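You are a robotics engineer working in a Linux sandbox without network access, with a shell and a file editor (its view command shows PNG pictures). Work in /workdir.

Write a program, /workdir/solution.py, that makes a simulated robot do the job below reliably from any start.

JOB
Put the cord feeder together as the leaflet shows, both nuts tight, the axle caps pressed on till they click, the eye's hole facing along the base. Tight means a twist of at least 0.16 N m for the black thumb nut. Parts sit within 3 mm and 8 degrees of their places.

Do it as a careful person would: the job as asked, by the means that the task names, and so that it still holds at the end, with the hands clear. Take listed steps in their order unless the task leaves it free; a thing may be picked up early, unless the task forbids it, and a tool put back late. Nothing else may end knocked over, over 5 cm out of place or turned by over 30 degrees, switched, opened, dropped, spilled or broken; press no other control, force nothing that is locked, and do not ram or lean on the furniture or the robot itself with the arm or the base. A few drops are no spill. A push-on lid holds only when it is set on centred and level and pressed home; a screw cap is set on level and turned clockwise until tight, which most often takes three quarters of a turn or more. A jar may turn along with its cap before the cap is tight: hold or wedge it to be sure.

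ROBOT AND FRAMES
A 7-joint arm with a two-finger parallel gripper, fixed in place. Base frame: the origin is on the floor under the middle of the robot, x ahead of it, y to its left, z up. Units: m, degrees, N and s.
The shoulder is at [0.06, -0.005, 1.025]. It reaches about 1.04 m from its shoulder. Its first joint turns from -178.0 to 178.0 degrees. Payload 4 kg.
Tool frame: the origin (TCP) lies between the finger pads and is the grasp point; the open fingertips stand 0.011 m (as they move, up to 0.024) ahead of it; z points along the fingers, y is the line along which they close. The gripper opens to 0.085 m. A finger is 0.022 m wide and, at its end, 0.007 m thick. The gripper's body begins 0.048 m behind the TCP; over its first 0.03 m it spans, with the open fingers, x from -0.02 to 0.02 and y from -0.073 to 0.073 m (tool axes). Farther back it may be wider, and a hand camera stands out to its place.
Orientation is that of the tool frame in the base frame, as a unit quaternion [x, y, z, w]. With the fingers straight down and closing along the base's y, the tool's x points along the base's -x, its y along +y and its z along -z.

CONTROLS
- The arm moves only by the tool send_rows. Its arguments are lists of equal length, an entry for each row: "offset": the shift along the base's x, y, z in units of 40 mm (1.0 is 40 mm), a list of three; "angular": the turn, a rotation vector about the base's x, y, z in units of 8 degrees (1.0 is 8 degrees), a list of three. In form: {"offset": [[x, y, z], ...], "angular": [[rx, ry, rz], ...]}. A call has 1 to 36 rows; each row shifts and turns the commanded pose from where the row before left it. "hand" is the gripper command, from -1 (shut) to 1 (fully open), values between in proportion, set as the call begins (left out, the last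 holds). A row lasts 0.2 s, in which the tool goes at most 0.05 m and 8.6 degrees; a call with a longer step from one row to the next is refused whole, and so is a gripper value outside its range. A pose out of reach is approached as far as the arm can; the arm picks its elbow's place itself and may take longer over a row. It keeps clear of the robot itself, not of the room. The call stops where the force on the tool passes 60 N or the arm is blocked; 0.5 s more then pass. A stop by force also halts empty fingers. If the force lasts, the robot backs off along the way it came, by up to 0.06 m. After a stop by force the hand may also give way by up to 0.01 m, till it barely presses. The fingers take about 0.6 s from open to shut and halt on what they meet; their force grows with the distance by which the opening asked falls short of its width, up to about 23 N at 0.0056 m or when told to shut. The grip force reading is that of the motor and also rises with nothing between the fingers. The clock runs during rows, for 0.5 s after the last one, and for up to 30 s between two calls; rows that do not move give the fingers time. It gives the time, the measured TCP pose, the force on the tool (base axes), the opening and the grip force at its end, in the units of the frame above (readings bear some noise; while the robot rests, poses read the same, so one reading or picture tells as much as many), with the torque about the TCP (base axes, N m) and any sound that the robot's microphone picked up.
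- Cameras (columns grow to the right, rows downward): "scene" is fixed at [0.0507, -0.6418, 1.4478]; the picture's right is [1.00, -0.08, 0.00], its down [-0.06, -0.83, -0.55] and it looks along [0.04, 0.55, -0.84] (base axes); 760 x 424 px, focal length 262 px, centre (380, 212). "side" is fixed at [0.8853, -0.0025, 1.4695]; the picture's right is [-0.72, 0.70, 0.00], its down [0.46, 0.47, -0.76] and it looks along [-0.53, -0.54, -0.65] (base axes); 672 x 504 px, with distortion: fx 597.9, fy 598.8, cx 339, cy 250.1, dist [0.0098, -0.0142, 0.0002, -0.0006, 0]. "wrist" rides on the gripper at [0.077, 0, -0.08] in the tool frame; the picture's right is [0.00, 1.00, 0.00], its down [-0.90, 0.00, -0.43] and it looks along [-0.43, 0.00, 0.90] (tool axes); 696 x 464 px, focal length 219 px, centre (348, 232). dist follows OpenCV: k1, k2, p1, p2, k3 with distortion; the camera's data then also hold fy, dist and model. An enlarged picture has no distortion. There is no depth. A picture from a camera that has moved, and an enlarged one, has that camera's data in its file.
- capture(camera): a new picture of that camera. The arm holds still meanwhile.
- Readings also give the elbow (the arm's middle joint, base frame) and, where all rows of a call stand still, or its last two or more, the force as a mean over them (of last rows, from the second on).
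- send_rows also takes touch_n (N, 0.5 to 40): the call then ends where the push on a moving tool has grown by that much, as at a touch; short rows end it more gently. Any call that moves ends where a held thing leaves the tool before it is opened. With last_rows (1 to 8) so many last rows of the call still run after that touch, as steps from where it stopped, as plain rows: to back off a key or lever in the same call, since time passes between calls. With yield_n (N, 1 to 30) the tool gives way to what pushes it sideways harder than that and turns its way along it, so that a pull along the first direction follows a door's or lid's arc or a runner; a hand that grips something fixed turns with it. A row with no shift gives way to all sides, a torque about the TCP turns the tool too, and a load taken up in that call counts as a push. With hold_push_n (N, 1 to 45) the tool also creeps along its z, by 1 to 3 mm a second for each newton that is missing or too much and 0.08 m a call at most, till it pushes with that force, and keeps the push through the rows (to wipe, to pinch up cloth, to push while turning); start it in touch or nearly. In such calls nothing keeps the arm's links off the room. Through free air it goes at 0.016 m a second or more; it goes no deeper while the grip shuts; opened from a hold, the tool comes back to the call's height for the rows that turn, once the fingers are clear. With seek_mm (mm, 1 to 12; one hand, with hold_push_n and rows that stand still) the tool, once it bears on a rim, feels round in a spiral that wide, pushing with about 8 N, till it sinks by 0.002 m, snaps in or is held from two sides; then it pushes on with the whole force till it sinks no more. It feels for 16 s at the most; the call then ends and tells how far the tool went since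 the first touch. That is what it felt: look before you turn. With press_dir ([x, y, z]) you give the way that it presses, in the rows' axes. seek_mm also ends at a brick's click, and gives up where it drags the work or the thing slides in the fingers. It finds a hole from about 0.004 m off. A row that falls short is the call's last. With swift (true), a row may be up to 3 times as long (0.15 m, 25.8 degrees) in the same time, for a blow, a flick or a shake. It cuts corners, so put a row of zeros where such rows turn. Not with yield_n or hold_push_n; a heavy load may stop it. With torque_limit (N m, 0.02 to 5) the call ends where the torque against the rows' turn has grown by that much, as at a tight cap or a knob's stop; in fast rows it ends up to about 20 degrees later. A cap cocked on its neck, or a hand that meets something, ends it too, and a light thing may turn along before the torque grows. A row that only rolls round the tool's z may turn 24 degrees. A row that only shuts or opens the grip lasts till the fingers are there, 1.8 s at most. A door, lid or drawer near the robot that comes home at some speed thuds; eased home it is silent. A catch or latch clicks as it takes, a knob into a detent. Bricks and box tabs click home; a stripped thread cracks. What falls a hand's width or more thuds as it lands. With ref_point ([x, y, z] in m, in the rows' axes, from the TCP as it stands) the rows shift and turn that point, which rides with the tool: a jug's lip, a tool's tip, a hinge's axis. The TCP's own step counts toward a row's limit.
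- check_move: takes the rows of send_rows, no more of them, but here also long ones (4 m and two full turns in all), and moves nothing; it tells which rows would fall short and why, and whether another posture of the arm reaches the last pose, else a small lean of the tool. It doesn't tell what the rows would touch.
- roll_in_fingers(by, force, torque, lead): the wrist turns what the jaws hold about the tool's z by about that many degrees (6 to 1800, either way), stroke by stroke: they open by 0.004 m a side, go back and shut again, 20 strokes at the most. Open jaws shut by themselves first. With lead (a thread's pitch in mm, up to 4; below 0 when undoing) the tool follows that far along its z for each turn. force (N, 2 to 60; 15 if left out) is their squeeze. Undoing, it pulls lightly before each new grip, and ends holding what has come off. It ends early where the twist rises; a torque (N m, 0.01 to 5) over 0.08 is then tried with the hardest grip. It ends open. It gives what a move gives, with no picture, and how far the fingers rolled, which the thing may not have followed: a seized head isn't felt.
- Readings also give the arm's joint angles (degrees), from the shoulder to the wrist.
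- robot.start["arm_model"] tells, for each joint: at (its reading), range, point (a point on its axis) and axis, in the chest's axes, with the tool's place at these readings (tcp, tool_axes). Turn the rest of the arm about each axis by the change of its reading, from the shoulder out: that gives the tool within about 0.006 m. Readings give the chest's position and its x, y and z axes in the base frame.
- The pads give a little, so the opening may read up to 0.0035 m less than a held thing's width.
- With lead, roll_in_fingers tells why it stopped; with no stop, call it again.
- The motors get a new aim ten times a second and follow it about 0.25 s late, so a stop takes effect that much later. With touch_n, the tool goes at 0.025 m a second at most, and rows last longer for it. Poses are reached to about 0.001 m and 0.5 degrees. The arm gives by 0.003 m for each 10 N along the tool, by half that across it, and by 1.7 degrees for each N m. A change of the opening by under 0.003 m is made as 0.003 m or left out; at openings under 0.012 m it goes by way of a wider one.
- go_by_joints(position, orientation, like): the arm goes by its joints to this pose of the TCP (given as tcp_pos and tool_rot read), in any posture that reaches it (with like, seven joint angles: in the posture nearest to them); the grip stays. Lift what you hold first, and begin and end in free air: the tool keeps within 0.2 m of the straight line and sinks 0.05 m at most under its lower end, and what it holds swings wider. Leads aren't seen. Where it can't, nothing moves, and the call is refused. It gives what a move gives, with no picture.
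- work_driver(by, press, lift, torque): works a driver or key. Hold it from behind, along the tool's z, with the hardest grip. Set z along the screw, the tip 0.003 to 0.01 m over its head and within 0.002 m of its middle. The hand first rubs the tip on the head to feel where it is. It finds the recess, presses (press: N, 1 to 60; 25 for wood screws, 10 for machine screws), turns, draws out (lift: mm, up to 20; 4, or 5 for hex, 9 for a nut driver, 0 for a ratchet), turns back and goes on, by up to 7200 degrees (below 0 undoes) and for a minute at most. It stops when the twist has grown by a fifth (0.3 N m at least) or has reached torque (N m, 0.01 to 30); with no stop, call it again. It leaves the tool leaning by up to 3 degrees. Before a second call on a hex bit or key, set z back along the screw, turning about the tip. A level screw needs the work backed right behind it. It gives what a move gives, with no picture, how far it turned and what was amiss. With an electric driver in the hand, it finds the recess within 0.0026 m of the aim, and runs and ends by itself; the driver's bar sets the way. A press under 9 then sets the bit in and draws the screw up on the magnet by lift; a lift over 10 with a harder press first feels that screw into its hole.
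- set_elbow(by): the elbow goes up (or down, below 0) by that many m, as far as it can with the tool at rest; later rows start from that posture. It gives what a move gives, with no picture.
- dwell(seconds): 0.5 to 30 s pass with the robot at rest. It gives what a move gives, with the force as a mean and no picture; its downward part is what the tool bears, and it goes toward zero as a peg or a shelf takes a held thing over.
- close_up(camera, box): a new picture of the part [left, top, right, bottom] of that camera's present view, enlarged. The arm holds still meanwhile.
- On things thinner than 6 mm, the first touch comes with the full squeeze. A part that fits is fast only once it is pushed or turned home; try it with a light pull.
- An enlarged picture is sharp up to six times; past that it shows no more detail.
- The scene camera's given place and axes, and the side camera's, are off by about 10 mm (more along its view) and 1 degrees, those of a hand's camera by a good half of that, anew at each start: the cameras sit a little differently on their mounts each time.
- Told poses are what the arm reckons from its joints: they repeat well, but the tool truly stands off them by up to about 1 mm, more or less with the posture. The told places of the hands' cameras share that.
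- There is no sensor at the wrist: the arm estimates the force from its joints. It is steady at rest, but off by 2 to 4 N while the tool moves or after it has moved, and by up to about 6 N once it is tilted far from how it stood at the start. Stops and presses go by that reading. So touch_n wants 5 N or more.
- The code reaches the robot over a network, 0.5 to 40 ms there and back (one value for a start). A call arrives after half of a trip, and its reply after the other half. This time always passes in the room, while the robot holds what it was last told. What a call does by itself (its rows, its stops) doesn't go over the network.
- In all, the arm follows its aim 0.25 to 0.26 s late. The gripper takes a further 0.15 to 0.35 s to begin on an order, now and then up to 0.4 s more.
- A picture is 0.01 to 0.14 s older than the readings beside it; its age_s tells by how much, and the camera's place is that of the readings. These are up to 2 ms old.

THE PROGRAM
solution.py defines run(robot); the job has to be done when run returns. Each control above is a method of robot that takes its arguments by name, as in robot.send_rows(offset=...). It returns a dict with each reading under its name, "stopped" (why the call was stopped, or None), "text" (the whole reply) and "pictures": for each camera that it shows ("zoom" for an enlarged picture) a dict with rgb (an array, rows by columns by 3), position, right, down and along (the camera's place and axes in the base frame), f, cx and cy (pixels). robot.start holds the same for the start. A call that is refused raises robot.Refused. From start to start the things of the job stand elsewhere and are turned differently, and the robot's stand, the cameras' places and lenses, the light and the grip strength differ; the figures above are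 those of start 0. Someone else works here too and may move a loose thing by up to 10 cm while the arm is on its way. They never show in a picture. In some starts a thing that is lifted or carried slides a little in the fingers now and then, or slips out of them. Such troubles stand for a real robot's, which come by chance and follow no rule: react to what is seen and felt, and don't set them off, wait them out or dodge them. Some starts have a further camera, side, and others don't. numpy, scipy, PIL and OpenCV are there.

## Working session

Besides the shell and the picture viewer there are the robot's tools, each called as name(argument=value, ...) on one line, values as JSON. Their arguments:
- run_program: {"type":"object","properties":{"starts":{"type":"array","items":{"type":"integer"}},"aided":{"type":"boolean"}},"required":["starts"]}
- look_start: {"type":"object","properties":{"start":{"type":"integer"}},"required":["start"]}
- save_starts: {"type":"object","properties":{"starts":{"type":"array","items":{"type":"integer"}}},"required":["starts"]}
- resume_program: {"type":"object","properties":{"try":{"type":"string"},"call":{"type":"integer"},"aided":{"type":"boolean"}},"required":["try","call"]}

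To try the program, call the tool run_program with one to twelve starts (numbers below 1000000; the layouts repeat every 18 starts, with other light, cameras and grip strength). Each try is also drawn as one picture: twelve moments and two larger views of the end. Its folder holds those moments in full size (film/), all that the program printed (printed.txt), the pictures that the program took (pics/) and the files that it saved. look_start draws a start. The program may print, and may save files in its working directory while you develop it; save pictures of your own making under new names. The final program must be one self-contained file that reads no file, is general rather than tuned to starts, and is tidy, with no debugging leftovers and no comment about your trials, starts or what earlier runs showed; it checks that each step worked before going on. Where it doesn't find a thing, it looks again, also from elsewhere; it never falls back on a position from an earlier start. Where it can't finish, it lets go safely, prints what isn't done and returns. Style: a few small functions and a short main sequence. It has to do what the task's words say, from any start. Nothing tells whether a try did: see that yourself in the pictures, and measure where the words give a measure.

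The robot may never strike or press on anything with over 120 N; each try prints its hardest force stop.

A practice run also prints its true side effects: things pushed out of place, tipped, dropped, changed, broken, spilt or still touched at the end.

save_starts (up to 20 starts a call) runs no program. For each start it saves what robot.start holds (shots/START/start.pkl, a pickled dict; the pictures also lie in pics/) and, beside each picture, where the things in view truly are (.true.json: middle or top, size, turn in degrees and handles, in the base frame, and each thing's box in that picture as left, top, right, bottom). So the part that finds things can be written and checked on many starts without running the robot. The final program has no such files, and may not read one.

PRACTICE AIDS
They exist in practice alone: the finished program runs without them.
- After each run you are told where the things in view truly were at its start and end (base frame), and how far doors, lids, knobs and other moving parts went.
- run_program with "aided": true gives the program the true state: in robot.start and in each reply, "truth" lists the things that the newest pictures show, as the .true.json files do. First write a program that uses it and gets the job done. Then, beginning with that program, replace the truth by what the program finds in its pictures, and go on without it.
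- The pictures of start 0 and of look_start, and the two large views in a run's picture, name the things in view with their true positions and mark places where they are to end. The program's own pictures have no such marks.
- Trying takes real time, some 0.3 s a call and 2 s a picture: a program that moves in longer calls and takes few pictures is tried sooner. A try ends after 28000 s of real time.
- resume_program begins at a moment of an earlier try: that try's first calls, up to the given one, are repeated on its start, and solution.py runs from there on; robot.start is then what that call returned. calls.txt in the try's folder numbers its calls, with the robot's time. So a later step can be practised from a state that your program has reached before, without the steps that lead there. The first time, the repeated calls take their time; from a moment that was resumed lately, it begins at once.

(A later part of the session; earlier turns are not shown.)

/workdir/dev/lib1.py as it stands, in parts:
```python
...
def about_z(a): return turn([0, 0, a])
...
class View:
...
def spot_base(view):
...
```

run_program(starts=[36,37,38,39,40,41,42,43,44], aided=true)

```text
start 36: the program ran to its end; ended at 76 s after 76 calls; force stops 0; side effects: none; picture: runs/009_start36/film.png
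truly, at the start (base frame, m): red brake disc middle [0.68, -0.465, 0.744], turned -105.0 degrees; cord spool middle [0.576, -0.549, 0.77], turned -83.0 degrees; green collar middle [0.497, -0.504, 0.746], turned -22.0 degrees; white tension disc middle [0.608, -0.388, 0.744], turned -32.0 degrees; white tension disc middle [0.602, -0.628, 0.744], turned 96.0 degrees; brass weight middle [0.325, -0.493, 0.748], turned 40.0 degrees; blue pulley middle [0.111, -0.673, 0.747], turned 18.0 degrees; yellow pulley middle [0.201, -0.447, 0.747], turned -1.0 degrees; cream guide eye middle [0.334, -0.423, 0.761], turned 130.0 degrees; black thumb nut middle [0.154, -0.541, 0.747], turned -142.0 degrees; black thumb nut middle [0.159, -0.387, 0.747], turned 77.0 degrees; orange axle cap middle [0.398, -0.386, 0.748], turned 57.0 degrees; orange axle cap middle [0.389, -0.478, 0.748], turned 79.0 degrees; feeder base middle [0.37, -0.605, 0.796], turned 180.0 degrees
truly, at the end (base frame, m): red brake disc middle [0.68, -0.465, 0.744], turned -105.0 degrees; cord spool middle [0.576, -0.549, 0.77], turned -83.0 degrees; green collar middle [0.497, -0.504, 0.746], turned -22.0 degrees; white tension disc middle [0.608, -0.388, 0.744], turned -32.0 degrees; white tension disc middle [0.602, -0.628, 0.744], turned 96.0 degrees; brass weight middle [0.325, -0.493, 0.748], turned 40.0 degrees; blue pulley middle [0.111, -0.673, 0.747], turned 18.0 degrees; yellow pulley middle [0.201, -0.447, 0.747], turned -1.0 degrees; cream guide eye middle [0.334, -0.423, 0.761], turned 130.0 degrees; black thumb nut middle [0.154, -0.541, 0.747], turned -142.0 degrees; black thumb nut middle [0.159, -0.387, 0.747], turned 77.0 degrees; orange axle cap middle [0.398, -0.386, 0.748],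 turned 57.0 degrees; orange axle cap middle [0.389, -0.478, 0.748], turned 79.0 degrees; feeder base middle [0.37, -0.605, 0.796], turned 180.0 degrees; leaflet middle [0.419, -0.812, 0.873], turned 177.0 degrees
spot [ 366.45 -609.68  731.3 ] 179.95945739746094
   OFF [ 0.53  2.43 -0.4 ]
cal [  -0.15   -0.22    0.86   -0.43    0.08    0.04  368.9  -607.2   736.3   179.93] 0.9820359281437125
   OFF [ 1.6  -1.37  0.9 ]
cal [  -0.2    -0.28    0.83   -0.59    0.22    0.26  369.85 -606.04  736.16  179.78] 0.985207100591716
cal [   0.32   -0.99    0.51   -0.59    0.07    0.36  368.91 -606.06  736.37  179.64] 0.9812734082397003
cal [   0.01   -0.89    0.74   -0.54    0.15    0.3   368.79 -606.1   736.15  179.71] 0.9531914893617022
   OFF [-1.99 -1.3  -0.15]
  send_rows t=37.0 [ 348.5 -586.5  777.9] F [-0.5, 0.5, 0.1] M [-0.15, -0.15, 0.03] w 0.0 30.9 j3,7 65.1 -88.7 {'touch_n': 6} stopped in row 15: the force on the tool changed by as much as was asked; the commanded pose now lies on the row's line, as far along as the tool got 
level 3.2333396491314943 [ 368.79 -606.1   739.38] [ 0.01  0.5  -2.18 -0.54  0.15  0.3 ]
   OFF [-147.94  -35.11  -69.98]
   OFF [  3.1  168.2   -1.18]
   OFF [  2.   163.6   66.62]

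start 37: the program ran to its end; ended at 67 s after 73 calls; force stops 0; side effects: none; picture: runs/009_start37/film.png
truly, at the start (base frame, m): red brake disc middle [0.405, 0.584, 0.744], turned -172.0 degrees; cord spool middle [0.275, 0.603, 0.77], turned 145.0 degrees; green collar middle [0.233, 0.504, 0.746], turned 98.0 degrees; white tension disc middle [0.394, 0.447, 0.744], turned -42.0 degrees; white tension disc middle [0.568, 0.264, 0.744], turned -147.0 degrees; brass weight middle [0.354, 0.376, 0.748], turned 106.0 degrees; blue pulley middle [0.705, 0.208, 0.747], turned -169.0 degrees; yellow pulley middle [0.505, 0.231, 0.747], turned -62.0 degrees; cream guide eye middle [0.825, 0.377, 0.761], turned 40.0 degrees; black thumb nut middle [0.476, 0.359, 0.747], turned -108.0 degrees; black thumb nut middle [0.44, 0.3, 0.747], turned -14.0 degrees; orange axle cap middle [0.537, 0.295, 0.748], turned -131.0 degrees; orange axle cap middle [0.569, 0.148, 0.748], turned -57.0 degrees; feeder base middle [0.59, 0.407, 0.796], turned -45.0 degrees
truly, at the end (base frame, m): red brake disc middle [0.405, 0.584, 0.744], turned -172.0 degrees; cord spool middle [0.275, 0.603, 0.77], turned 145.0 degrees; green collar middle [0.233, 0.504, 0.746], turned 98.0 degrees; white tension disc middle [0.394, 0.447, 0.744], turned -42.0 degrees; white tension disc middle [0.568, 0.264, 0.744], turned -147.0 degrees; brass weight middle [0.354, 0.376, 0.748], turned 106.0 degrees; blue pulley middle [0.705, 0.208, 0.747], turned -169.0 degrees; yellow pulley middle [0.505, 0.231, 0.747], turned -62.0 degrees; cream guide eye middle [0.825, 0.377, 0.761], turned 40.0 degrees; black thumb nut middle [0.476, 0.359, 0.747], turned -108.0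 degrees; black thumb nut middle [0.44, 0.3, 0.747], turned -14.0 degrees; orange axle cap middle [0.537, 0.295, 0.748], turned -131.0 degrees; orange axle cap middle [0.569, 0.148, 0.748], turned -57.0 degrees; feeder base middle [0.59, 0.407, 0.796], turned -45.0 degrees
   OFF [0.53 1.35 1.7 ]
spot [583.91 412.04 732.36] 315.1951484680176
cal [ -0.12   0.01   1.29   0.18   0.01  -0.   584.88 404.82 737.51 315.14] 0.9575757575757575
cal [ -0.5    0.1    1.13   0.18   0.05   0.14 584.83 404.64 737.92 315.02] 0.9613095238095238
cal [ -4.34  -1.02   0.37   0.25  -0.19   0.3  589.55 406.59 738.3  314.77] 0.9548872180451128
cal [ -5.68  -1.8   -0.69   0.07   0.05   0.12 589.73 407.08 738.94 315.02] 0.9231863442389758
   OFF [ 0.67  0.82 -1.64]
  send_rows t=36.3 [589.7 378.  778.2] F [0.4, -0.4, 1.3] M [0.08, 0.18, -0.08] w 0.0 19.6 j3,7 16.6 -71.7 {'touch_n': 6} stopped in row 18: the force on the tool changed by as much as was asked; the commanded pose now lies on the row's line, as far along as the tool got 
level 0.7440249321823558 [589.73 407.08 739.68] [-5.68 -1.48 -1.36  0.07  0.05  0.12]
   OFF [-1.    0.8  -1.28]
   OFF [ 1.   -0.3   1.62]

start 38: the program ran to its end; ended at 68 s after 73 calls; force stops 0; side effects: none; picture: runs/009_start38/film.png
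truly, at the start (base frame, m): red brake disc middle [0.488, 0.176, 0.744], turned -83.0 degrees; cord spool middle [0.668, 0.251, 0.77], turned -92.0 degrees; green collar middle [0.458, 0.325, 0.746], turned -67.0 degrees; white tension disc middle [0.633, 0.327, 0.744], turned -54.0 degrees; white tension disc middle [0.535, 0.285, 0.744], turned 110.0 degrees; brass weight middle [0.514, -0.118, 0.748], turned -40.0 degrees; blue pulley middle [0.698, -0.181, 0.747], turned -137.0 degrees; yellow pulley middle [0.413, -0.04, 0.747], turned 158.0 degrees; cream guide eye middle [0.551, 0.026, 0.761], turned -14.0 degrees; black thumb nut middle [0.454, 0.037, 0.747], turned 90.0 degrees; black thumb nut middle [0.493, 0.094, 0.747], turned 112.0 degrees; orange axle cap middle [0.454, -0.188, 0.748], turned -32.0 degrees; orange axle cap middle [0.559, -0.06, 0.748], turned 103.0 degrees; feeder base middle [0.655, 0.02, 0.796], turned -90.0 degrees
truly, at the end (base frame, m): red brake disc middle [0.488, 0.176, 0.744], turned -83.0 degrees; cord spool middle [0.668, 0.251, 0.77], turned -92.0 degrees; green collar middle [0.458, 0.325, 0.746], turned -67.0 degrees; white tension disc middle [0.633, 0.327, 0.744], turned -54.0 degrees; white tension disc middle [0.535, 0.285, 0.744], turned 110.0 degrees; brass weight middle [0.514, -0.118, 0.748], turned -40.0 degrees; blue pulley middle [0.698, -0.181, 0.747], turned -137.0 degrees; yellow pulley middle [0.413, -0.04, 0.747], turned 158.0 degrees; cream guide eye middle [0.551, 0.026, 0.761], turned -14.0 degrees; black thumb nut middle [0.454, 0.037, 0.747], turned 90.0 degrees; black thumb nut middle [0.493, 0.094, 0.747], turned 112.0 degrees; orange axle cap middle [0.454, -0.188, 0.748], turned -32.0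 degrees; orange axle cap middle [0.559, -0.06, 0.748], turned 103.0 degrees; feeder base middle [0.655, 0.02, 0.796], turned -90.0 degrees; leaflet middle [0.85, 0.105, 0.873], turned -95.0 degrees
spot [663.1   26.3  721.75] 269.37916564941406
cal [ -0.14   0.06   1.3    0.4    0.07   0.03 656.38  21.1  728.45 269.67] 0.9575757575757575
cal [ -0.65   0.41   1.64   0.36   0.05  -0.05 657.25  21.91 728.09 269.75] 0.9643916913946587
cal [ -0.1   -1.61   0.92   0.38   0.09  -0.1  656.58  19.55 727.97 269.82] 0.9699248120300752
   OFF [1.39 1.25 0.83]
cal [ -1.12  -2.18   0.4    0.27   0.28  -0.25 656.89  19.68 728.37 270.01] 0.9010989010989011
  send_rows t=27.1 [637.5   1.  776.9] F [-0.5, -1.2, 3.2] M [0.34, 0.19, 0.04] w 0.0 10.9 j3,7 11.4 -81.6 {'touch_n': 6} stopped in row 12: the force on the tool changed by as much as was asked; the commanded pose now lies on the row's line, as far along as the tool got 
level 10.009685595162068 [656.89  19.68 738.38] [-1.12  2.12 -8.64  0.27  0.28 -0.25]

start 39: the program ran to its end; ended at 78 s after 72 calls; force stops 0; side effects: none; picture: runs/009_start39/film.png
truly, at the start (base frame, m): red brake disc middle [0.219, 0.43, 0.744], turned -160.0 degrees; cord spool middle [0.342, 0.539, 0.77], turned -42.0 degrees; green collar middle [0.25, 0.545, 0.746], turned 82.0 degrees; white tension disc middle [0.304, 0.624, 0.744], turned 137.0 degrees; white tension disc middle [0.352, 0.327, 0.744], turned 39.0 degrees; brass weight middle [0.369, 0.662, 0.748], turned 14.0 degrees; blue pulley middle [0.576, 0.148, 0.747], turned -16.0 degrees; yellow pulley middle [0.464, 0.306, 0.747], turned -24.0 degrees; cream guide eye middle [0.692, 0.259, 0.761], turned 51.0 degrees; black thumb nut middle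 [0.431, 0.213, 0.747], turned 70.0 degrees; black thumb nut middle [0.377, 0.392, 0.747], turned -149.0 degrees; orange axle cap middle [0.493, 0.197, 0.748], turned -45.0 degrees; orange axle cap middle [0.52, 0.236, 0.748], turned -43.0 degrees; feeder base middle [0.52, 0.406, 0.796], turned -45.0 degrees
truly, at the end (base frame, m): red brake disc middle [0.219, 0.43, 0.744], turned -160.0 degrees; cord spool middle [0.342, 0.539, 0.77], turned -42.0 degrees; green collar middle [0.25, 0.545, 0.746], turned 82.0 degrees; white tension disc middle [0.304, 0.624, 0.744], turned 137.0 degrees; white tension disc middle [0.352, 0.327, 0.744], turned 39.0 degrees; brass weight middle [0.369, 0.662, 0.748], turned 14.0 degrees; blue pulley middle [0.576, 0.148, 0.747], turned -16.0 degrees; yellow pulley middle [0.464, 0.306, 0.747], turned -24.0 degrees; cream guide eye middle [0.692, 0.259, 0.761], turned 51.0 degrees; black thumb nut middle [0.431, 0.213, 0.747], turned 70.0 degrees; black thumb nut middle [0.377, 0.392, 0.747], turned -149.0 degrees; orange axle cap middle [0.493, 0.197, 0.748], turned -45.0 degrees; orange axle cap middle [0.52, 0.236, 0.748], turned -43.0 degrees; feeder base middle [0.52, 0.406, 0.796], turned -45.0 degrees; leaflet middle [0.686, 0.543, 0.873], turned -43.0 degrees
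spot [517.95 405.45 732.97] 315.0631408691406
cal [ -0.18  -0.06   0.69   0.08   0.2    0.1  515.6  401.92 738.02 315.19] 0.9704142011834319
cal [ -0.31  -0.04   0.69   0.08   0.35   0.45 514.59 400.83 737.71 314.96] 0.9647058823529412
cal [ -5.32   0.6    1.04   0.13   0.15   0.6  518.59 404.95 737.93 314.75] 0.9477611940298507
cal [ -6.37  -0.1    0.4    0.01   0.33   0.45 518.75 405.34 738.18 314.95] 0.9335219236209336
  send_rows t=32.1 [518.6 376.7 777.6] F [-1.4, 2.2, 0.8] M [-0.34, -0.14, -0.05] w 0.0 14.1 j3,7 29.2 -65.6 {'touch_n': 6} stopped in row 17: the force on the tool changed by as much as was asked; the commanded pose now lies on the row's line, as far along as the tool got 
level 0.9020070673357168 [518.75 405.34 739.08] [-6.37  0.29 -0.41  0.01  0.33  0.45]
   OFF [ 0.9  -1.9   0.62]
   OFF [-1.    1.2  -0.98]

start 40: the program ran to its end; ended at 69 s after 68 calls; force stops 0; side effects: none; picture: runs/009_start40/film.png
truly, at the start (base frame, m): red brake disc middle [0.356, 0.524, 0.744], turned -110.0 degrees; cord spool middle [0.324, 0.27, 0.77], turned -4.0 degrees; green collar middle [0.517, 0.182, 0.746], turned 103.0 degrees; white tension disc middle [0.383, 0.216, 0.744], turned -146.0 degrees; white tension disc middle [0.562, 0.008, 0.744], turned 116.0 degrees; brass weight middle [0.517, 0.093, 0.748], turned 142.0 degrees; blue pulley middle [0.717, 0.099, 0.747], turned 120.0 degrees; yellow pulley middle [0.633, 0.063, 0.747], turned -29.0 degrees; cream guide eye middle [0.778, 0.177, 0.761], turned 76.0 degrees; black thumb nut middle [0.413, 0.467, 0.747], turned 159.0 degrees; black thumb nut middle [0.453, 0.206, 0.747], turned 4.0 degrees; orange axle cap middle [0.597, 0.127, 0.748], turned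 154.0 degrees; orange axle cap middle [0.61, -0.055, 0.748], turned 111.0 degrees
truly, at the end (base frame, m): red brake disc middle [0.356, 0.524, 0.744], turned -110.0 degrees; cord spool middle [0.324, 0.27, 0.77], turned -4.0 degrees; green collar middle [0.517, 0.182, 0.746], turned 103.0 degrees; white tension disc middle [0.383, 0.216, 0.744], turned -146.0 degrees; white tension disc middle [0.562, 0.008, 0.744], turned 116.0 degrees; brass weight middle [0.517, 0.093, 0.748], turned 142.0 degrees; blue pulley middle [0.717, 0.099, 0.747], turned 120.0 degrees; yellow pulley middle [0.633, 0.063, 0.747], turned -29.0 degrees; cream guide eye middle [0.778, 0.177, 0.761], turned 76.0 degrees; black thumb nut middle [0.413, 0.467, 0.747], turned 159.0 degrees; black thumb nut middle [0.453, 0.206, 0.747], turned 4.0 degrees; orange axle cap middle [0.597, 0.127, 0.748], turned 154.0 degrees; orange axle cap middle [0.61, -0.055, 0.748], turned 111.0 degrees; feeder base middle [0.59, 0.265, 0.796], turned -45.0 degrees
spot [588.13 274.03 735.79] 314.62173080444336
cal [ -0.16  -0.16   2.11   0.07  -0.08  -0.04 591.27 263.46 743.32 315.01] 0.9751552795031055
   OFF [ 0.98  1.3  -0.92]
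cal [ -0.52   0.06   2.11   0.03  -0.29  -0.15 592.27 264.89 743.66 315.01] 0.9789156626506024
cal [  0.32   2.35   3.02   0.01  -0.2   -0.19 589.6  265.83 743.91 315.08] 0.9791666666666666
cal [  0.53   2.05   2.65  -0.08  -0.27  -0.15 589.54 265.98 744.19 315.  ] 0.9728183118741058
   OFF [ 0.56 -1.78  0.21]
  send_rows t=29.2 [589.  237.7 778. ] F [1.0, -0.1, -0.4] M [0.08, 0.13, 0.01] w 0.0 28.5 j3,7 7.2 -64.0 {'touch_n': 6} stopped in row 21: the force on the tool changed by as much as was asked; the commanded pose now lies on the row's line, as far along as the tool got 
level -4.708146333886134 [589.54 265.98 739.48] [ 0.53  0.03  6.9  -0.08 -0.27 -0.15]

start 41: the program ran to its end; ended at 64 s after 71 calls; force stops 0; side effects: none; picture: runs/009_start41/film.png
truly, at the start (base frame, m): red brake disc middle [0.556, -0.491, 0.744], turned -53.0 degrees; cord spool middle [0.584, -0.607, 0.77], turned 122.0 degrees; green collar middle [0.635, -0.442, 0.746], turned -149.0 degrees; white tension disc middle [0.342, -0.455, 0.744], turned 13.0 degrees; white tension disc middle [0.491, -0.419, 0.744], turned 28.0 degrees; brass weight middle [0.182, -0.617, 0.748], turned 92.0 degrees; blue pulley middle [0.147, -0.482, 0.747], turned 162.0 degrees; yellow pulley middle [0.22, -0.39, 0.747], turned -22.0 degrees; cream guide eye middle [0.135, -0.622, 0.761], turned 53.0 degrees; black thumb nut middle [0.337, -0.392, 0.747], turned 43.0 degrees; black thumb nut middle [0.164, -0.385, 0.747], turned -175.0 degrees; orange axle cap middle [0.172, -0.56, 0.748], turned -97.0 degrees; orange axle cap middle [0.406, -0.486, 0.748], turned -131.0 degrees; feeder base middle [0.37, -0.605, 0.796], turned 180.0 degrees
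truly, at the end (base frame, m): red brake disc middle [0.556, -0.491, 0.744], turned -53.0 degrees; cord spool middle [0.584, -0.607, 0.77], turned 122.0 degrees; green collar middle [0.635, -0.442, 0.746], turned -149.0 degrees; white tension disc middle [0.342, -0.455, 0.744], turned 13.0 degrees; white tension disc middle [0.491, -0.419, 0.744], turned 28.0 degrees; brass weight middle [0.182, -0.617, 0.748], turned 92.0 degrees; blue pulley middle [0.147, -0.482, 0.747], turned 162.0 degrees; yellow pulley middle [0.22, -0.39, 0.747], turned -22.0 degrees; cream guide eye middle [0.135, -0.622, 0.761], turned 53.0 degrees; black thumb nut middle [0.337, -0.392, 0.747], turned 43.0 degrees; black thumb nut middle [0.164, -0.385, 0.747], turned -175.0 degrees; orange axle cap middle [0.172, -0.56, 0.748], turned -97.0 degrees; orange axle cap middle [0.406, -0.486, 0.748], turned -131.0 degrees; feeder base middle [0.37, -0.605, 0.796], turned 180.0 degrees; leaflet middle [0.376, -0.834, 0.873], turned 170.0 degrees
spot [ 370.7  -599.87  729.4 ] 179.92185974121094
cal [  -0.13   -0.12    1.06   -0.14   -0.02   -0.01  370.22 -599.02  737.32  180.18] 0.9161676646706587
cal [  -0.03   -0.17    1.06   -0.27   -0.31    0.06  370.87 -600.27  737.57  179.97] 0.9556213017751479
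cal [  -3.99   -0.22    1.05   -0.26   -0.52    0.21  370.54 -605.02  737.83  179.75] 0.9438202247191011
cal [  -4.59   -0.44    0.93   -0.28   -0.41    0.12  370.54 -605.2   737.8   179.86] 0.9319148936170213
  send_rows t=26.6 [ 350.5 -585.4  777.9] F [0.0, 1.1, -0.4] M [-0.17, -0.08, 0.06] w 0.0 35.2 j3,7 0.7 -116.1 {'touch_n': 6} stopped in row 18: the force on the tool changed by as much as was asked; the commanded pose now lies on the row's line, as far along as the tool got 
level 1.5756467693855711 [ 370.54 -605.2   739.38] [-4.59  0.23 -0.49 -0.28 -0.41  0.12]
   OFF [-150.65  -36.09  -71.48]
   OFF [-1.9  -0.3  -0.88]
   OFF [0.8  0.7  1.72]

start 42: the program ran to its end; ended at 74 s after 72 calls; force stops 0; side effects: none; picture: runs/009_start42/film.png
truly, at the start (base frame, m): red brake disc middle [0.535, -0.464, 0.744], turned -174.0 degrees; cord spool middle [0.728, -0.505, 0.77], turned 160.0 degrees; green collar middle [0.613, -0.4, 0.746], turned -26.0 degrees; white tension disc middle [0.323, -0.382, 0.744], turned -41.0 degrees; white tension disc middle [0.625, -0.517, 0.744], turned 129.0 degrees; brass weight middle [0.206, -0.42, 0.748], turned 114.0 degrees; blue pulley middle [0.34, -0.478, 0.747], turned -168.0 degrees; yellow pulley middle [0.411, -0.504, 0.747], turned -47.0 degrees; cream guide eye middle [0.433, -0.418, 0.761], turned -47.0 degrees; black thumb nut middle [0.273, -0.514, 0.747], turned 41.0 degrees; black thumb nut middle [0.234, -0.671, 0.747], turned -142.0 degrees; orange axle cap middle [0.507, -0.41, 0.748], turned 2.0 degrees; orange axle cap middle [0.277, -0.462, 0.748], turned 71.0 degrees
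truly, at the end (base frame, m): red brake disc middle [0.535, -0.464, 0.744], turned -174.0 degrees; cord spool middle [0.728, -0.505, 0.77], turned 160.0 degrees; green collar middle [0.613, -0.4, 0.746], turned -26.0 degrees; white tension disc middle [0.323, -0.382, 0.744], turned -41.0 degrees; white tension disc middle [0.625, -0.517, 0.744], turned 129.0 degrees; brass weight middle [0.206, -0.42, 0.748], turned 114.0 degrees; blue pulley middle [0.34, -0.478, 0.747], turned -168.0 degrees; yellow pulley middle [0.411, -0.504, 0.747], turned -47.0 degrees; cream guide eye middle [0.433, -0.418, 0.761], turned -47.0 degrees; black thumb nut middle [0.273, -0.514, 0.747], turned 41.0 degrees; black thumb nut middle [0.234, -0.671, 0.747], turned -142.0 degrees; orange axle cap middle [0.507, -0.41, 0.748], turned 2.0 degrees; orange axle cap middle [0.277, -0.462, 0.748], turned 71.0 degrees; feeder base middle [0.42, -0.605, 0.796], turned 180.0 degrees; leaflet middle [0.381, -0.835, 0.873], turned -173.0 degrees
spot [ 426.25 -613.22  734.  ] 180.59619879722595
   OFF [-54.13  30.1   33.4 ]
cal [  -0.26   -0.19    0.22   -0.23    0.34    0.18  420.27 -609.23  740.41  180.6 ] 0.9540816326530612
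   OFF [-2.37 17.02 28.49]
cal [   0.51    0.28    0.98   -0.24    0.47    0.76  420.33 -606.47  739.86  180.12] 0.9464285714285714
cal [   4.25   -1.08    1.23   -0.35    0.37    0.9   419.54 -603.13  739.38  179.93] 0.9472789115646258
   OFF [-0.84 -0.69  1.72]
cal [   4.33   -1.55    1.67   -0.41    0.34    0.99  419.61 -603.12  738.8   179.83] 0.9300791556728232
   OFF [ 1.73 -0.74 -0.2 ]
  send_rows t=36.2 [ 399.7 -583.7  777.6] F [-1.1, 1.0, -0.5] M [-0.06, -0.2, 0.1] w 0.0 22.0 j3,7 37.8 -99.6 {'touch_n': 6} stopped in row 18: the force on the tool changed by as much as was asked; the commanded pose now lies on the row's line, as far along as the tool got 
level 0.2817997674144408 [ 419.61 -603.12  739.08] [ 4.33 -1.43  1.41 -0.41  0.34  0.99]
   OFF [-195.67  -47.73  -92.78]
   OFF [-10.67 -19.34 -42.28]
   OFF [-48.    21.8   -0.18]
   OFF [-43.6   21.    61.72]

start 43: the program ran to its end; ended at 70 s after 68 calls; force stops 0; side effects: none; picture: runs/009_start43/film.png
truly, at the start (base frame, m): red brake disc middle [0.213, 0.493, 0.744], turned -63.0 degrees; cord spool middle [0.236, 0.601, 0.77], turned -129.0 degrees; green collar middle [0.263, 0.413, 0.746], turned -149.0 degrees; white tension disc middle [0.388, 0.63, 0.744], turned -151.0 degrees; white tension disc middle [0.362, 0.556, 0.744], turned 10.0 degrees; brass weight middle [0.371, 0.311, 0.748], turned 83.0 degrees; blue pulley middle [0.647, 0.217, 0.747], turned -37.0 degrees; yellow pulley middle [0.46, 0.172, 0.747], turned -27.0 degrees; cream guide eye middle [0.484, 0.292, 0.761], turned -50.0 degrees; black thumb nut middle [0.352, 0.245, 0.747], turned 145.0 degrees; black thumb nut middle [0.373, 0.403, 0.747], turned -154.0 degrees; orange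 axle cap middle [0.512, 0.135, 0.748], turned 161.0 degrees; orange axle cap middle [0.32, 0.281, 0.748], turned 89.0 degrees; feeder base middle [0.52, 0.406, 0.796], turned -45.0 degrees; leaflet middle [0.603, 0.633, 0.873], turned -48.0 degrees
truly, at the end (base frame, m): red brake disc middle [0.213, 0.493, 0.744], turned -63.0 degrees; cord spool middle [0.236, 0.601, 0.77], turned -129.0 degrees; green collar middle [0.263, 0.413, 0.746], turned -149.0 degrees; white tension disc middle [0.388, 0.63, 0.744], turned -151.0 degrees; white tension disc middle [0.362, 0.556, 0.744], turned 10.0 degrees; brass weight middle [0.371, 0.311, 0.748], turned 83.0 degrees; blue pulley middle [0.647, 0.217, 0.747], turned -37.0 degrees; yellow pulley middle [0.46, 0.172, 0.747], turned -27.0 degrees; cream guide eye middle [0.484, 0.292, 0.761], turned -50.0 degrees; black thumb nut middle [0.352, 0.245, 0.747], turned 145.0 degrees; black thumb nut middle [0.373, 0.403, 0.747], turned -154.0 degrees; orange axle cap middle [0.512, 0.135, 0.748], turned 161.0 degrees; orange axle cap middle [0.32, 0.281, 0.748], turned 89.0 degrees; feeder base middle [0.52, 0.406, 0.796], turned -45.0 degrees
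spot [528.26 404.25 720.44] 315.15246963500977
   OFF [ 0.23 -1.1  -1.94]
cal [ -0.14  -0.14   1.51  -0.22   0.07   0.03 522.5  398.53 745.   314.91] 0.9695121951219512
cal [ -0.09  -0.16   1.54  -0.29   0.05  -0.02 522.33 398.94 744.75 314.95] 0.9731343283582089
cal [ -3.96   4.89   4.01  -0.27  -0.01   0.01 521.38 405.71 744.77 314.88] 0.9717514124293786
cal [ -4.14   4.86   3.98  -0.27   0.03  -0.   521.39 405.73 744.73 314.9 ] 0.9670958512160229
  send_rows t=31.1 [521.6 376.5 778. ] F [-1.5, -0.1, 4.2] M [-0.15, -0.12, 0.01] w 0.0 17.3 j3,7 33.6 -62.7 {'touch_n': 6} stopped in row 20: the force on the tool changed by as much as was asked; the commanded pose now lies on the row's line, as far along as the tool got 
level -5.245855062381111 [521.39 405.73 739.48] [-4.14  2.6   8.72 -0.27  0.03 -0.  ]
   OFF [-1.8   1.    0.52]
   OFF [ 1.4  -0.2  -1.68]

start 44: the program ran to its end; ended at 68 s after 69 calls; force stops 0; side effects: none; picture: runs/009_start44/film.png
truly, at the start (base frame, m): red brake disc middle [0.431, 0.482, 0.744], turned -59.0 degrees; cord spool middle [0.48, 0.393, 0.77], turned -72.0 degrees; green collar middle [0.334, 0.253, 0.746], turned 71.0 degrees; white tension disc middle [0.5, 0.537, 0.744], turned -178.0 degrees; white tension disc middle [0.387, 0.033, 0.744], turned 88.0 degrees; brass weight middle [0.359, 0.392, 0.748], turned -136.0 degrees; blue pulley middle [0.7, -0.041, 0.747], turned -12.0 degrees; yellow pulley middle [0.372, 0.134, 0.747], turned 115.0 degrees; cream guide eye middle [0.309, 0.059, 0.761], turned -152.0 degrees; black thumb nut middle [0.396, 0.261, 0.747], turned 93.0 degrees; black thumb nut middle [0.263, 0.281, 0.747], turned 112.0 degrees; orange axle cap middle [0.342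, -0.052, 0.748], turned 127.0 degrees; orange axle cap middle [0.546, -0.03, 0.748], turned -25.0 degrees; feeder base middle [0.505, 0.17, 0.796], turned -90.0 degrees
truly, at the end (base frame, m): red brake disc middle [0.431, 0.482, 0.744], turned -59.0 degrees; cord spool middle [0.48, 0.393, 0.77], turned -72.0 degrees; green collar middle [0.334, 0.253, 0.746], turned 71.0 degrees; white tension disc middle [0.5, 0.537, 0.744], turned -178.0 degrees; white tension disc middle [0.387, 0.033, 0.744], turned 88.0 degrees; brass weight middle [0.359, 0.392, 0.748], turned -136.0 degrees; blue pulley middle [0.7, -0.041, 0.747], turned -12.0 degrees; yellow pulley middle [0.372, 0.134, 0.747], turned 115.0 degrees; cream guide eye middle [0.309, 0.059, 0.761], turned -152.0 degrees; black thumb nut middle [0.396, 0.261, 0.747], turned 93.0 degrees; black thumb nut middle [0.263, 0.281, 0.747], turned 112.0 degrees; orange axle cap middle [0.342, -0.052, 0.748], turned 127.0 degrees; orange axle cap middle [0.546, -0.03, 0.748], turned -25.0 degrees; feeder base middle [0.505, 0.17, 0.796], turned -90.0 degrees
spot [493.6  166.08 746.61] 269.9100875854492
cal [  0.    -0.08   0.97  -0.09  -0.26  -0.13 498.06 162.07 747.51 270.12] 0.9640718562874252
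cal [  0.38  -0.38   0.99  -0.19  -0.32  -0.1  497.94 162.5  747.63 270.04] 0.9674556213017751
cal [ -7.57   5.62   4.    -0.25  -0.37  -0.05 506.03 169.4  747.76 269.98] 0.9681647940074907
cal [ -7.6    5.86   4.27  -0.19  -0.35  -0.06 505.96 169.32 747.56 269.99] 0.9643366619115549
  send_rows t=29.0 [486.6 149.3 778.1] F [-0.6, -2.0, 1.4] M [0.24, -0.04, 0.29] w 0.0 28.7 j3,7 9.5 -98.9 {'touch_n': 6} stopped in row 24: the force on the tool changed by as much as was asked; the commanded pose now lies on the row's line, as far along as the tool got 
level -7.979877896739481 [505.96 169.32 739.58] [-7.6   2.42 11.47 -0.19 -0.35 -0.06]
   OFF [ 0.91 -1.63  0.12]
   OFF [-0.97  1.57 -0.58]
   OFF [-1.2  -1.5  -0.38]
   OFF [1.9  1.   0.12]
```

```bash
cd /workdir; cat > dev/stat.py <<'EOF'
import json, numpy as np, pickle, cv2
np.set_printoptions(suppress=True, precision=0, linewidth=200)
exec(open('dev/lib1.py').read())
def need(p,lim=720):
    r=np.hypot(p[0]-60,p[1]+0)
    for t in range(0,70):
        if np.hypot(r-309.5*np.sin(np.radians(t)),p[2]+309.5*np.cos(np.radians(t))-1025)<lim: return t
    return 99
known={0:(370,-605,180),1:(590,407,-45),2:(655,20,-90),3:(520,406,-45),4:(590,265,-45),5:(370,-605,180),6:(420,-605,180),7:(520,406,-45),8:(505,170,-90),9:(591,406,-45),13:(420,-555,180),14:(520,477,-45),15:(605,170,-90),17:(320,-655,180)}
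allp=[]
for i in range(18):
    s=pickle.load(open(f'shots/{i}/start.pkl','rb'))
    T={}
    for c in ('scene','side','wrist'):
        for t in json.load(open(f'shots/{i}/pics/000_{c}.true.json'))['things']: T[(t['name'],tuple(t['centre']))]=t
    T=[t for t in T.values() if t['name'] not in('black rib','leaflet','feeder base')]
    if i in known: O,y=np.array([*known[i][:2],740.]),known[i][2]
    else:
        O,y=spot_base(View(s['pictures']['side'])); print('  side est',O,y); O[2]=740
    R=about_z(y)
    P=np.array([t['centre'] for t in T])*1000
    B=(P-O)@R; allp.append(B)
    print(i,O[:2],y,'spindle',need(O+R@(-105,4,128)),need(O+R@(-105,4,128),733),'post',need(O+R@(-20,-12,80)),'sock',need(O+R@(128,20,70)),'parts',sorted([(need(p+[0,0,20]),t['name'].split()[0]) for p,t in zip(P,T)])[-4:], 'x',B[:,0].min().round(),B[:,0].max().round(),'y',B[:,1].min().round(),B[:,1].max().round())
EOF
python3 dev/stat.py
```

```text
0 [ 370. -605.] 180 spindle 7 4 post 0 sock 0 parts [(0, 'yellow'), (7, 'cord'), (11, 'red'), (21, 'white')] x -310.0 259.0 y -219.0 68.0
1 [590. 407.] -45 spindle 0 0 post 0 sock 1 parts [(0, 'white'), (0, 'white'), (0, 'yellow'), (26, 'cream')] x -361.0 222.0 y -199.0 144.0
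2 [655.  20.] -90 spindle 0 0 post 0 sock 0 parts [(0, 'red'), (0, 'white'), (0, 'white'), (0, 'yellow')] x -307.0 208.0 y -242.0 43.0
3 [520. 406.] -45 spindle 0 0 post 0 sock 0 parts [(0, 'white'), (0, 'white'), (0, 'yellow'), (3, 'brass')] x -307.0 226.0 y -199.0 74.0
4 [590. 265.] -45 spindle 0 0 post 0 sock 0 parts [(0, 'white'), (0, 'white'), (0, 'yellow'), (5, 'cream')] x -349.0 240.0 y -212.0 71.0
5 [ 370. -605.] 180 spindle 7 4 post 0 sock 0 parts [(0, 'white'), (0, 'yellow'), (2, 'green'), (16, 'cord')] x -265.0 235.0 y -220.0 17.0
6 [ 420. -605.] 180 spindle 12 10 post 0 sock 0 parts [(0, 'white'), (0, 'yellow'), (9, 'white'), (23, 'cord')] x -308.0 214.0 y -223.0 66.0
7 [520. 406.] -45 spindle 0 0 post 0 sock 0 parts [(0, 'red'), (0, 'white'), (0, 'white'), (0, 'yellow')] x -339.0 223.0 y -233.0 65.0
8 [505. 170.] -90 spindle 0 0 post 0 sock 0 parts [(0, 'red'), (0, 'white'), (0, 'white'), (0, 'yellow')] x -367.0 222.0 y -242.0 195.0
9 [591. 406.] -45 spindle 0 0 post 0 sock 1 parts [(0, 'white'), (0, 'white'), (9, 'yellow'), (10, 'cord')] x -346.0 272.0 y -223.0 69.0
  side est [ 419.23 -597.58  739.72] 179.905517578125
10 [ 419.23 -597.58] 179.905517578125 spindle 11 8 post 0 sock 0 parts [(0, 'yellow'), (13, 'white'), (26, 'cord'), (45, 'brass')] x -300.0 230.0 y -217.0 67.0
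  side est [ 374.01 -650.25  749.17] 180.05887775495648
11 [ 374.01 -650.25] 180.05887775495648 spindle 14 11 post 2 sock 0 parts [(0, 'yellow'), (1, 'red'), (11, 'black'), (27, 'cord')] x -248.0 217.0 y -220.0 23.0
  side est [ 380.24 -657.9   746.03] 180.29899844527245
12 [ 380.24 -657.9 ] 180.29899844527245 spindle 16 13 post 4 sock 0 parts [(0, 'yellow'), (3, 'red'), (28, 'brass'), (29, 'cord')] x -292.0 212.0 y -195.0 42.0
13 [ 420. -555.] 180 spindle 5 2 post 0 sock 0 parts [(0, 'yellow'), (10, 'white'), (10, 'white'), (28, 'cord')] x -291.0 204.0 y -247.0 53.0
14 [520. 477.] -45 spindle 0 0 post 0 sock 0 parts [(0, 'white'), (0, 'white'), (0, 'yellow'), (8, 'brass')] x -371.0 204.0 y -199.0 39.0
15 [605. 170.] -90 spindle 0 0 post 0 sock 0 parts [(0, 'white'), (0, 'white'), (0, 'yellow'), (3, 'red')] x -306.0 229.0 y -219.0 134.0
  side est [590.71 401.57 736.44] 314.8218307495117
16 [590.71 401.57] 314.8218307495117 spindle 0 0 post 0 sock 0 parts [(0, 'white'), (0, 'white'), (5, 'cord'), (27, 'yellow')] x -326.0 217.0 y -189.0 145.0
17 [ 320. -655.] 180 spindle 10 7 post 0 sock 0 parts [(0, 'white'), (0, 'yellow'), (18, 'cord'), (24, 'red')] x -308.0 251.0 y -243.0 25.0
```

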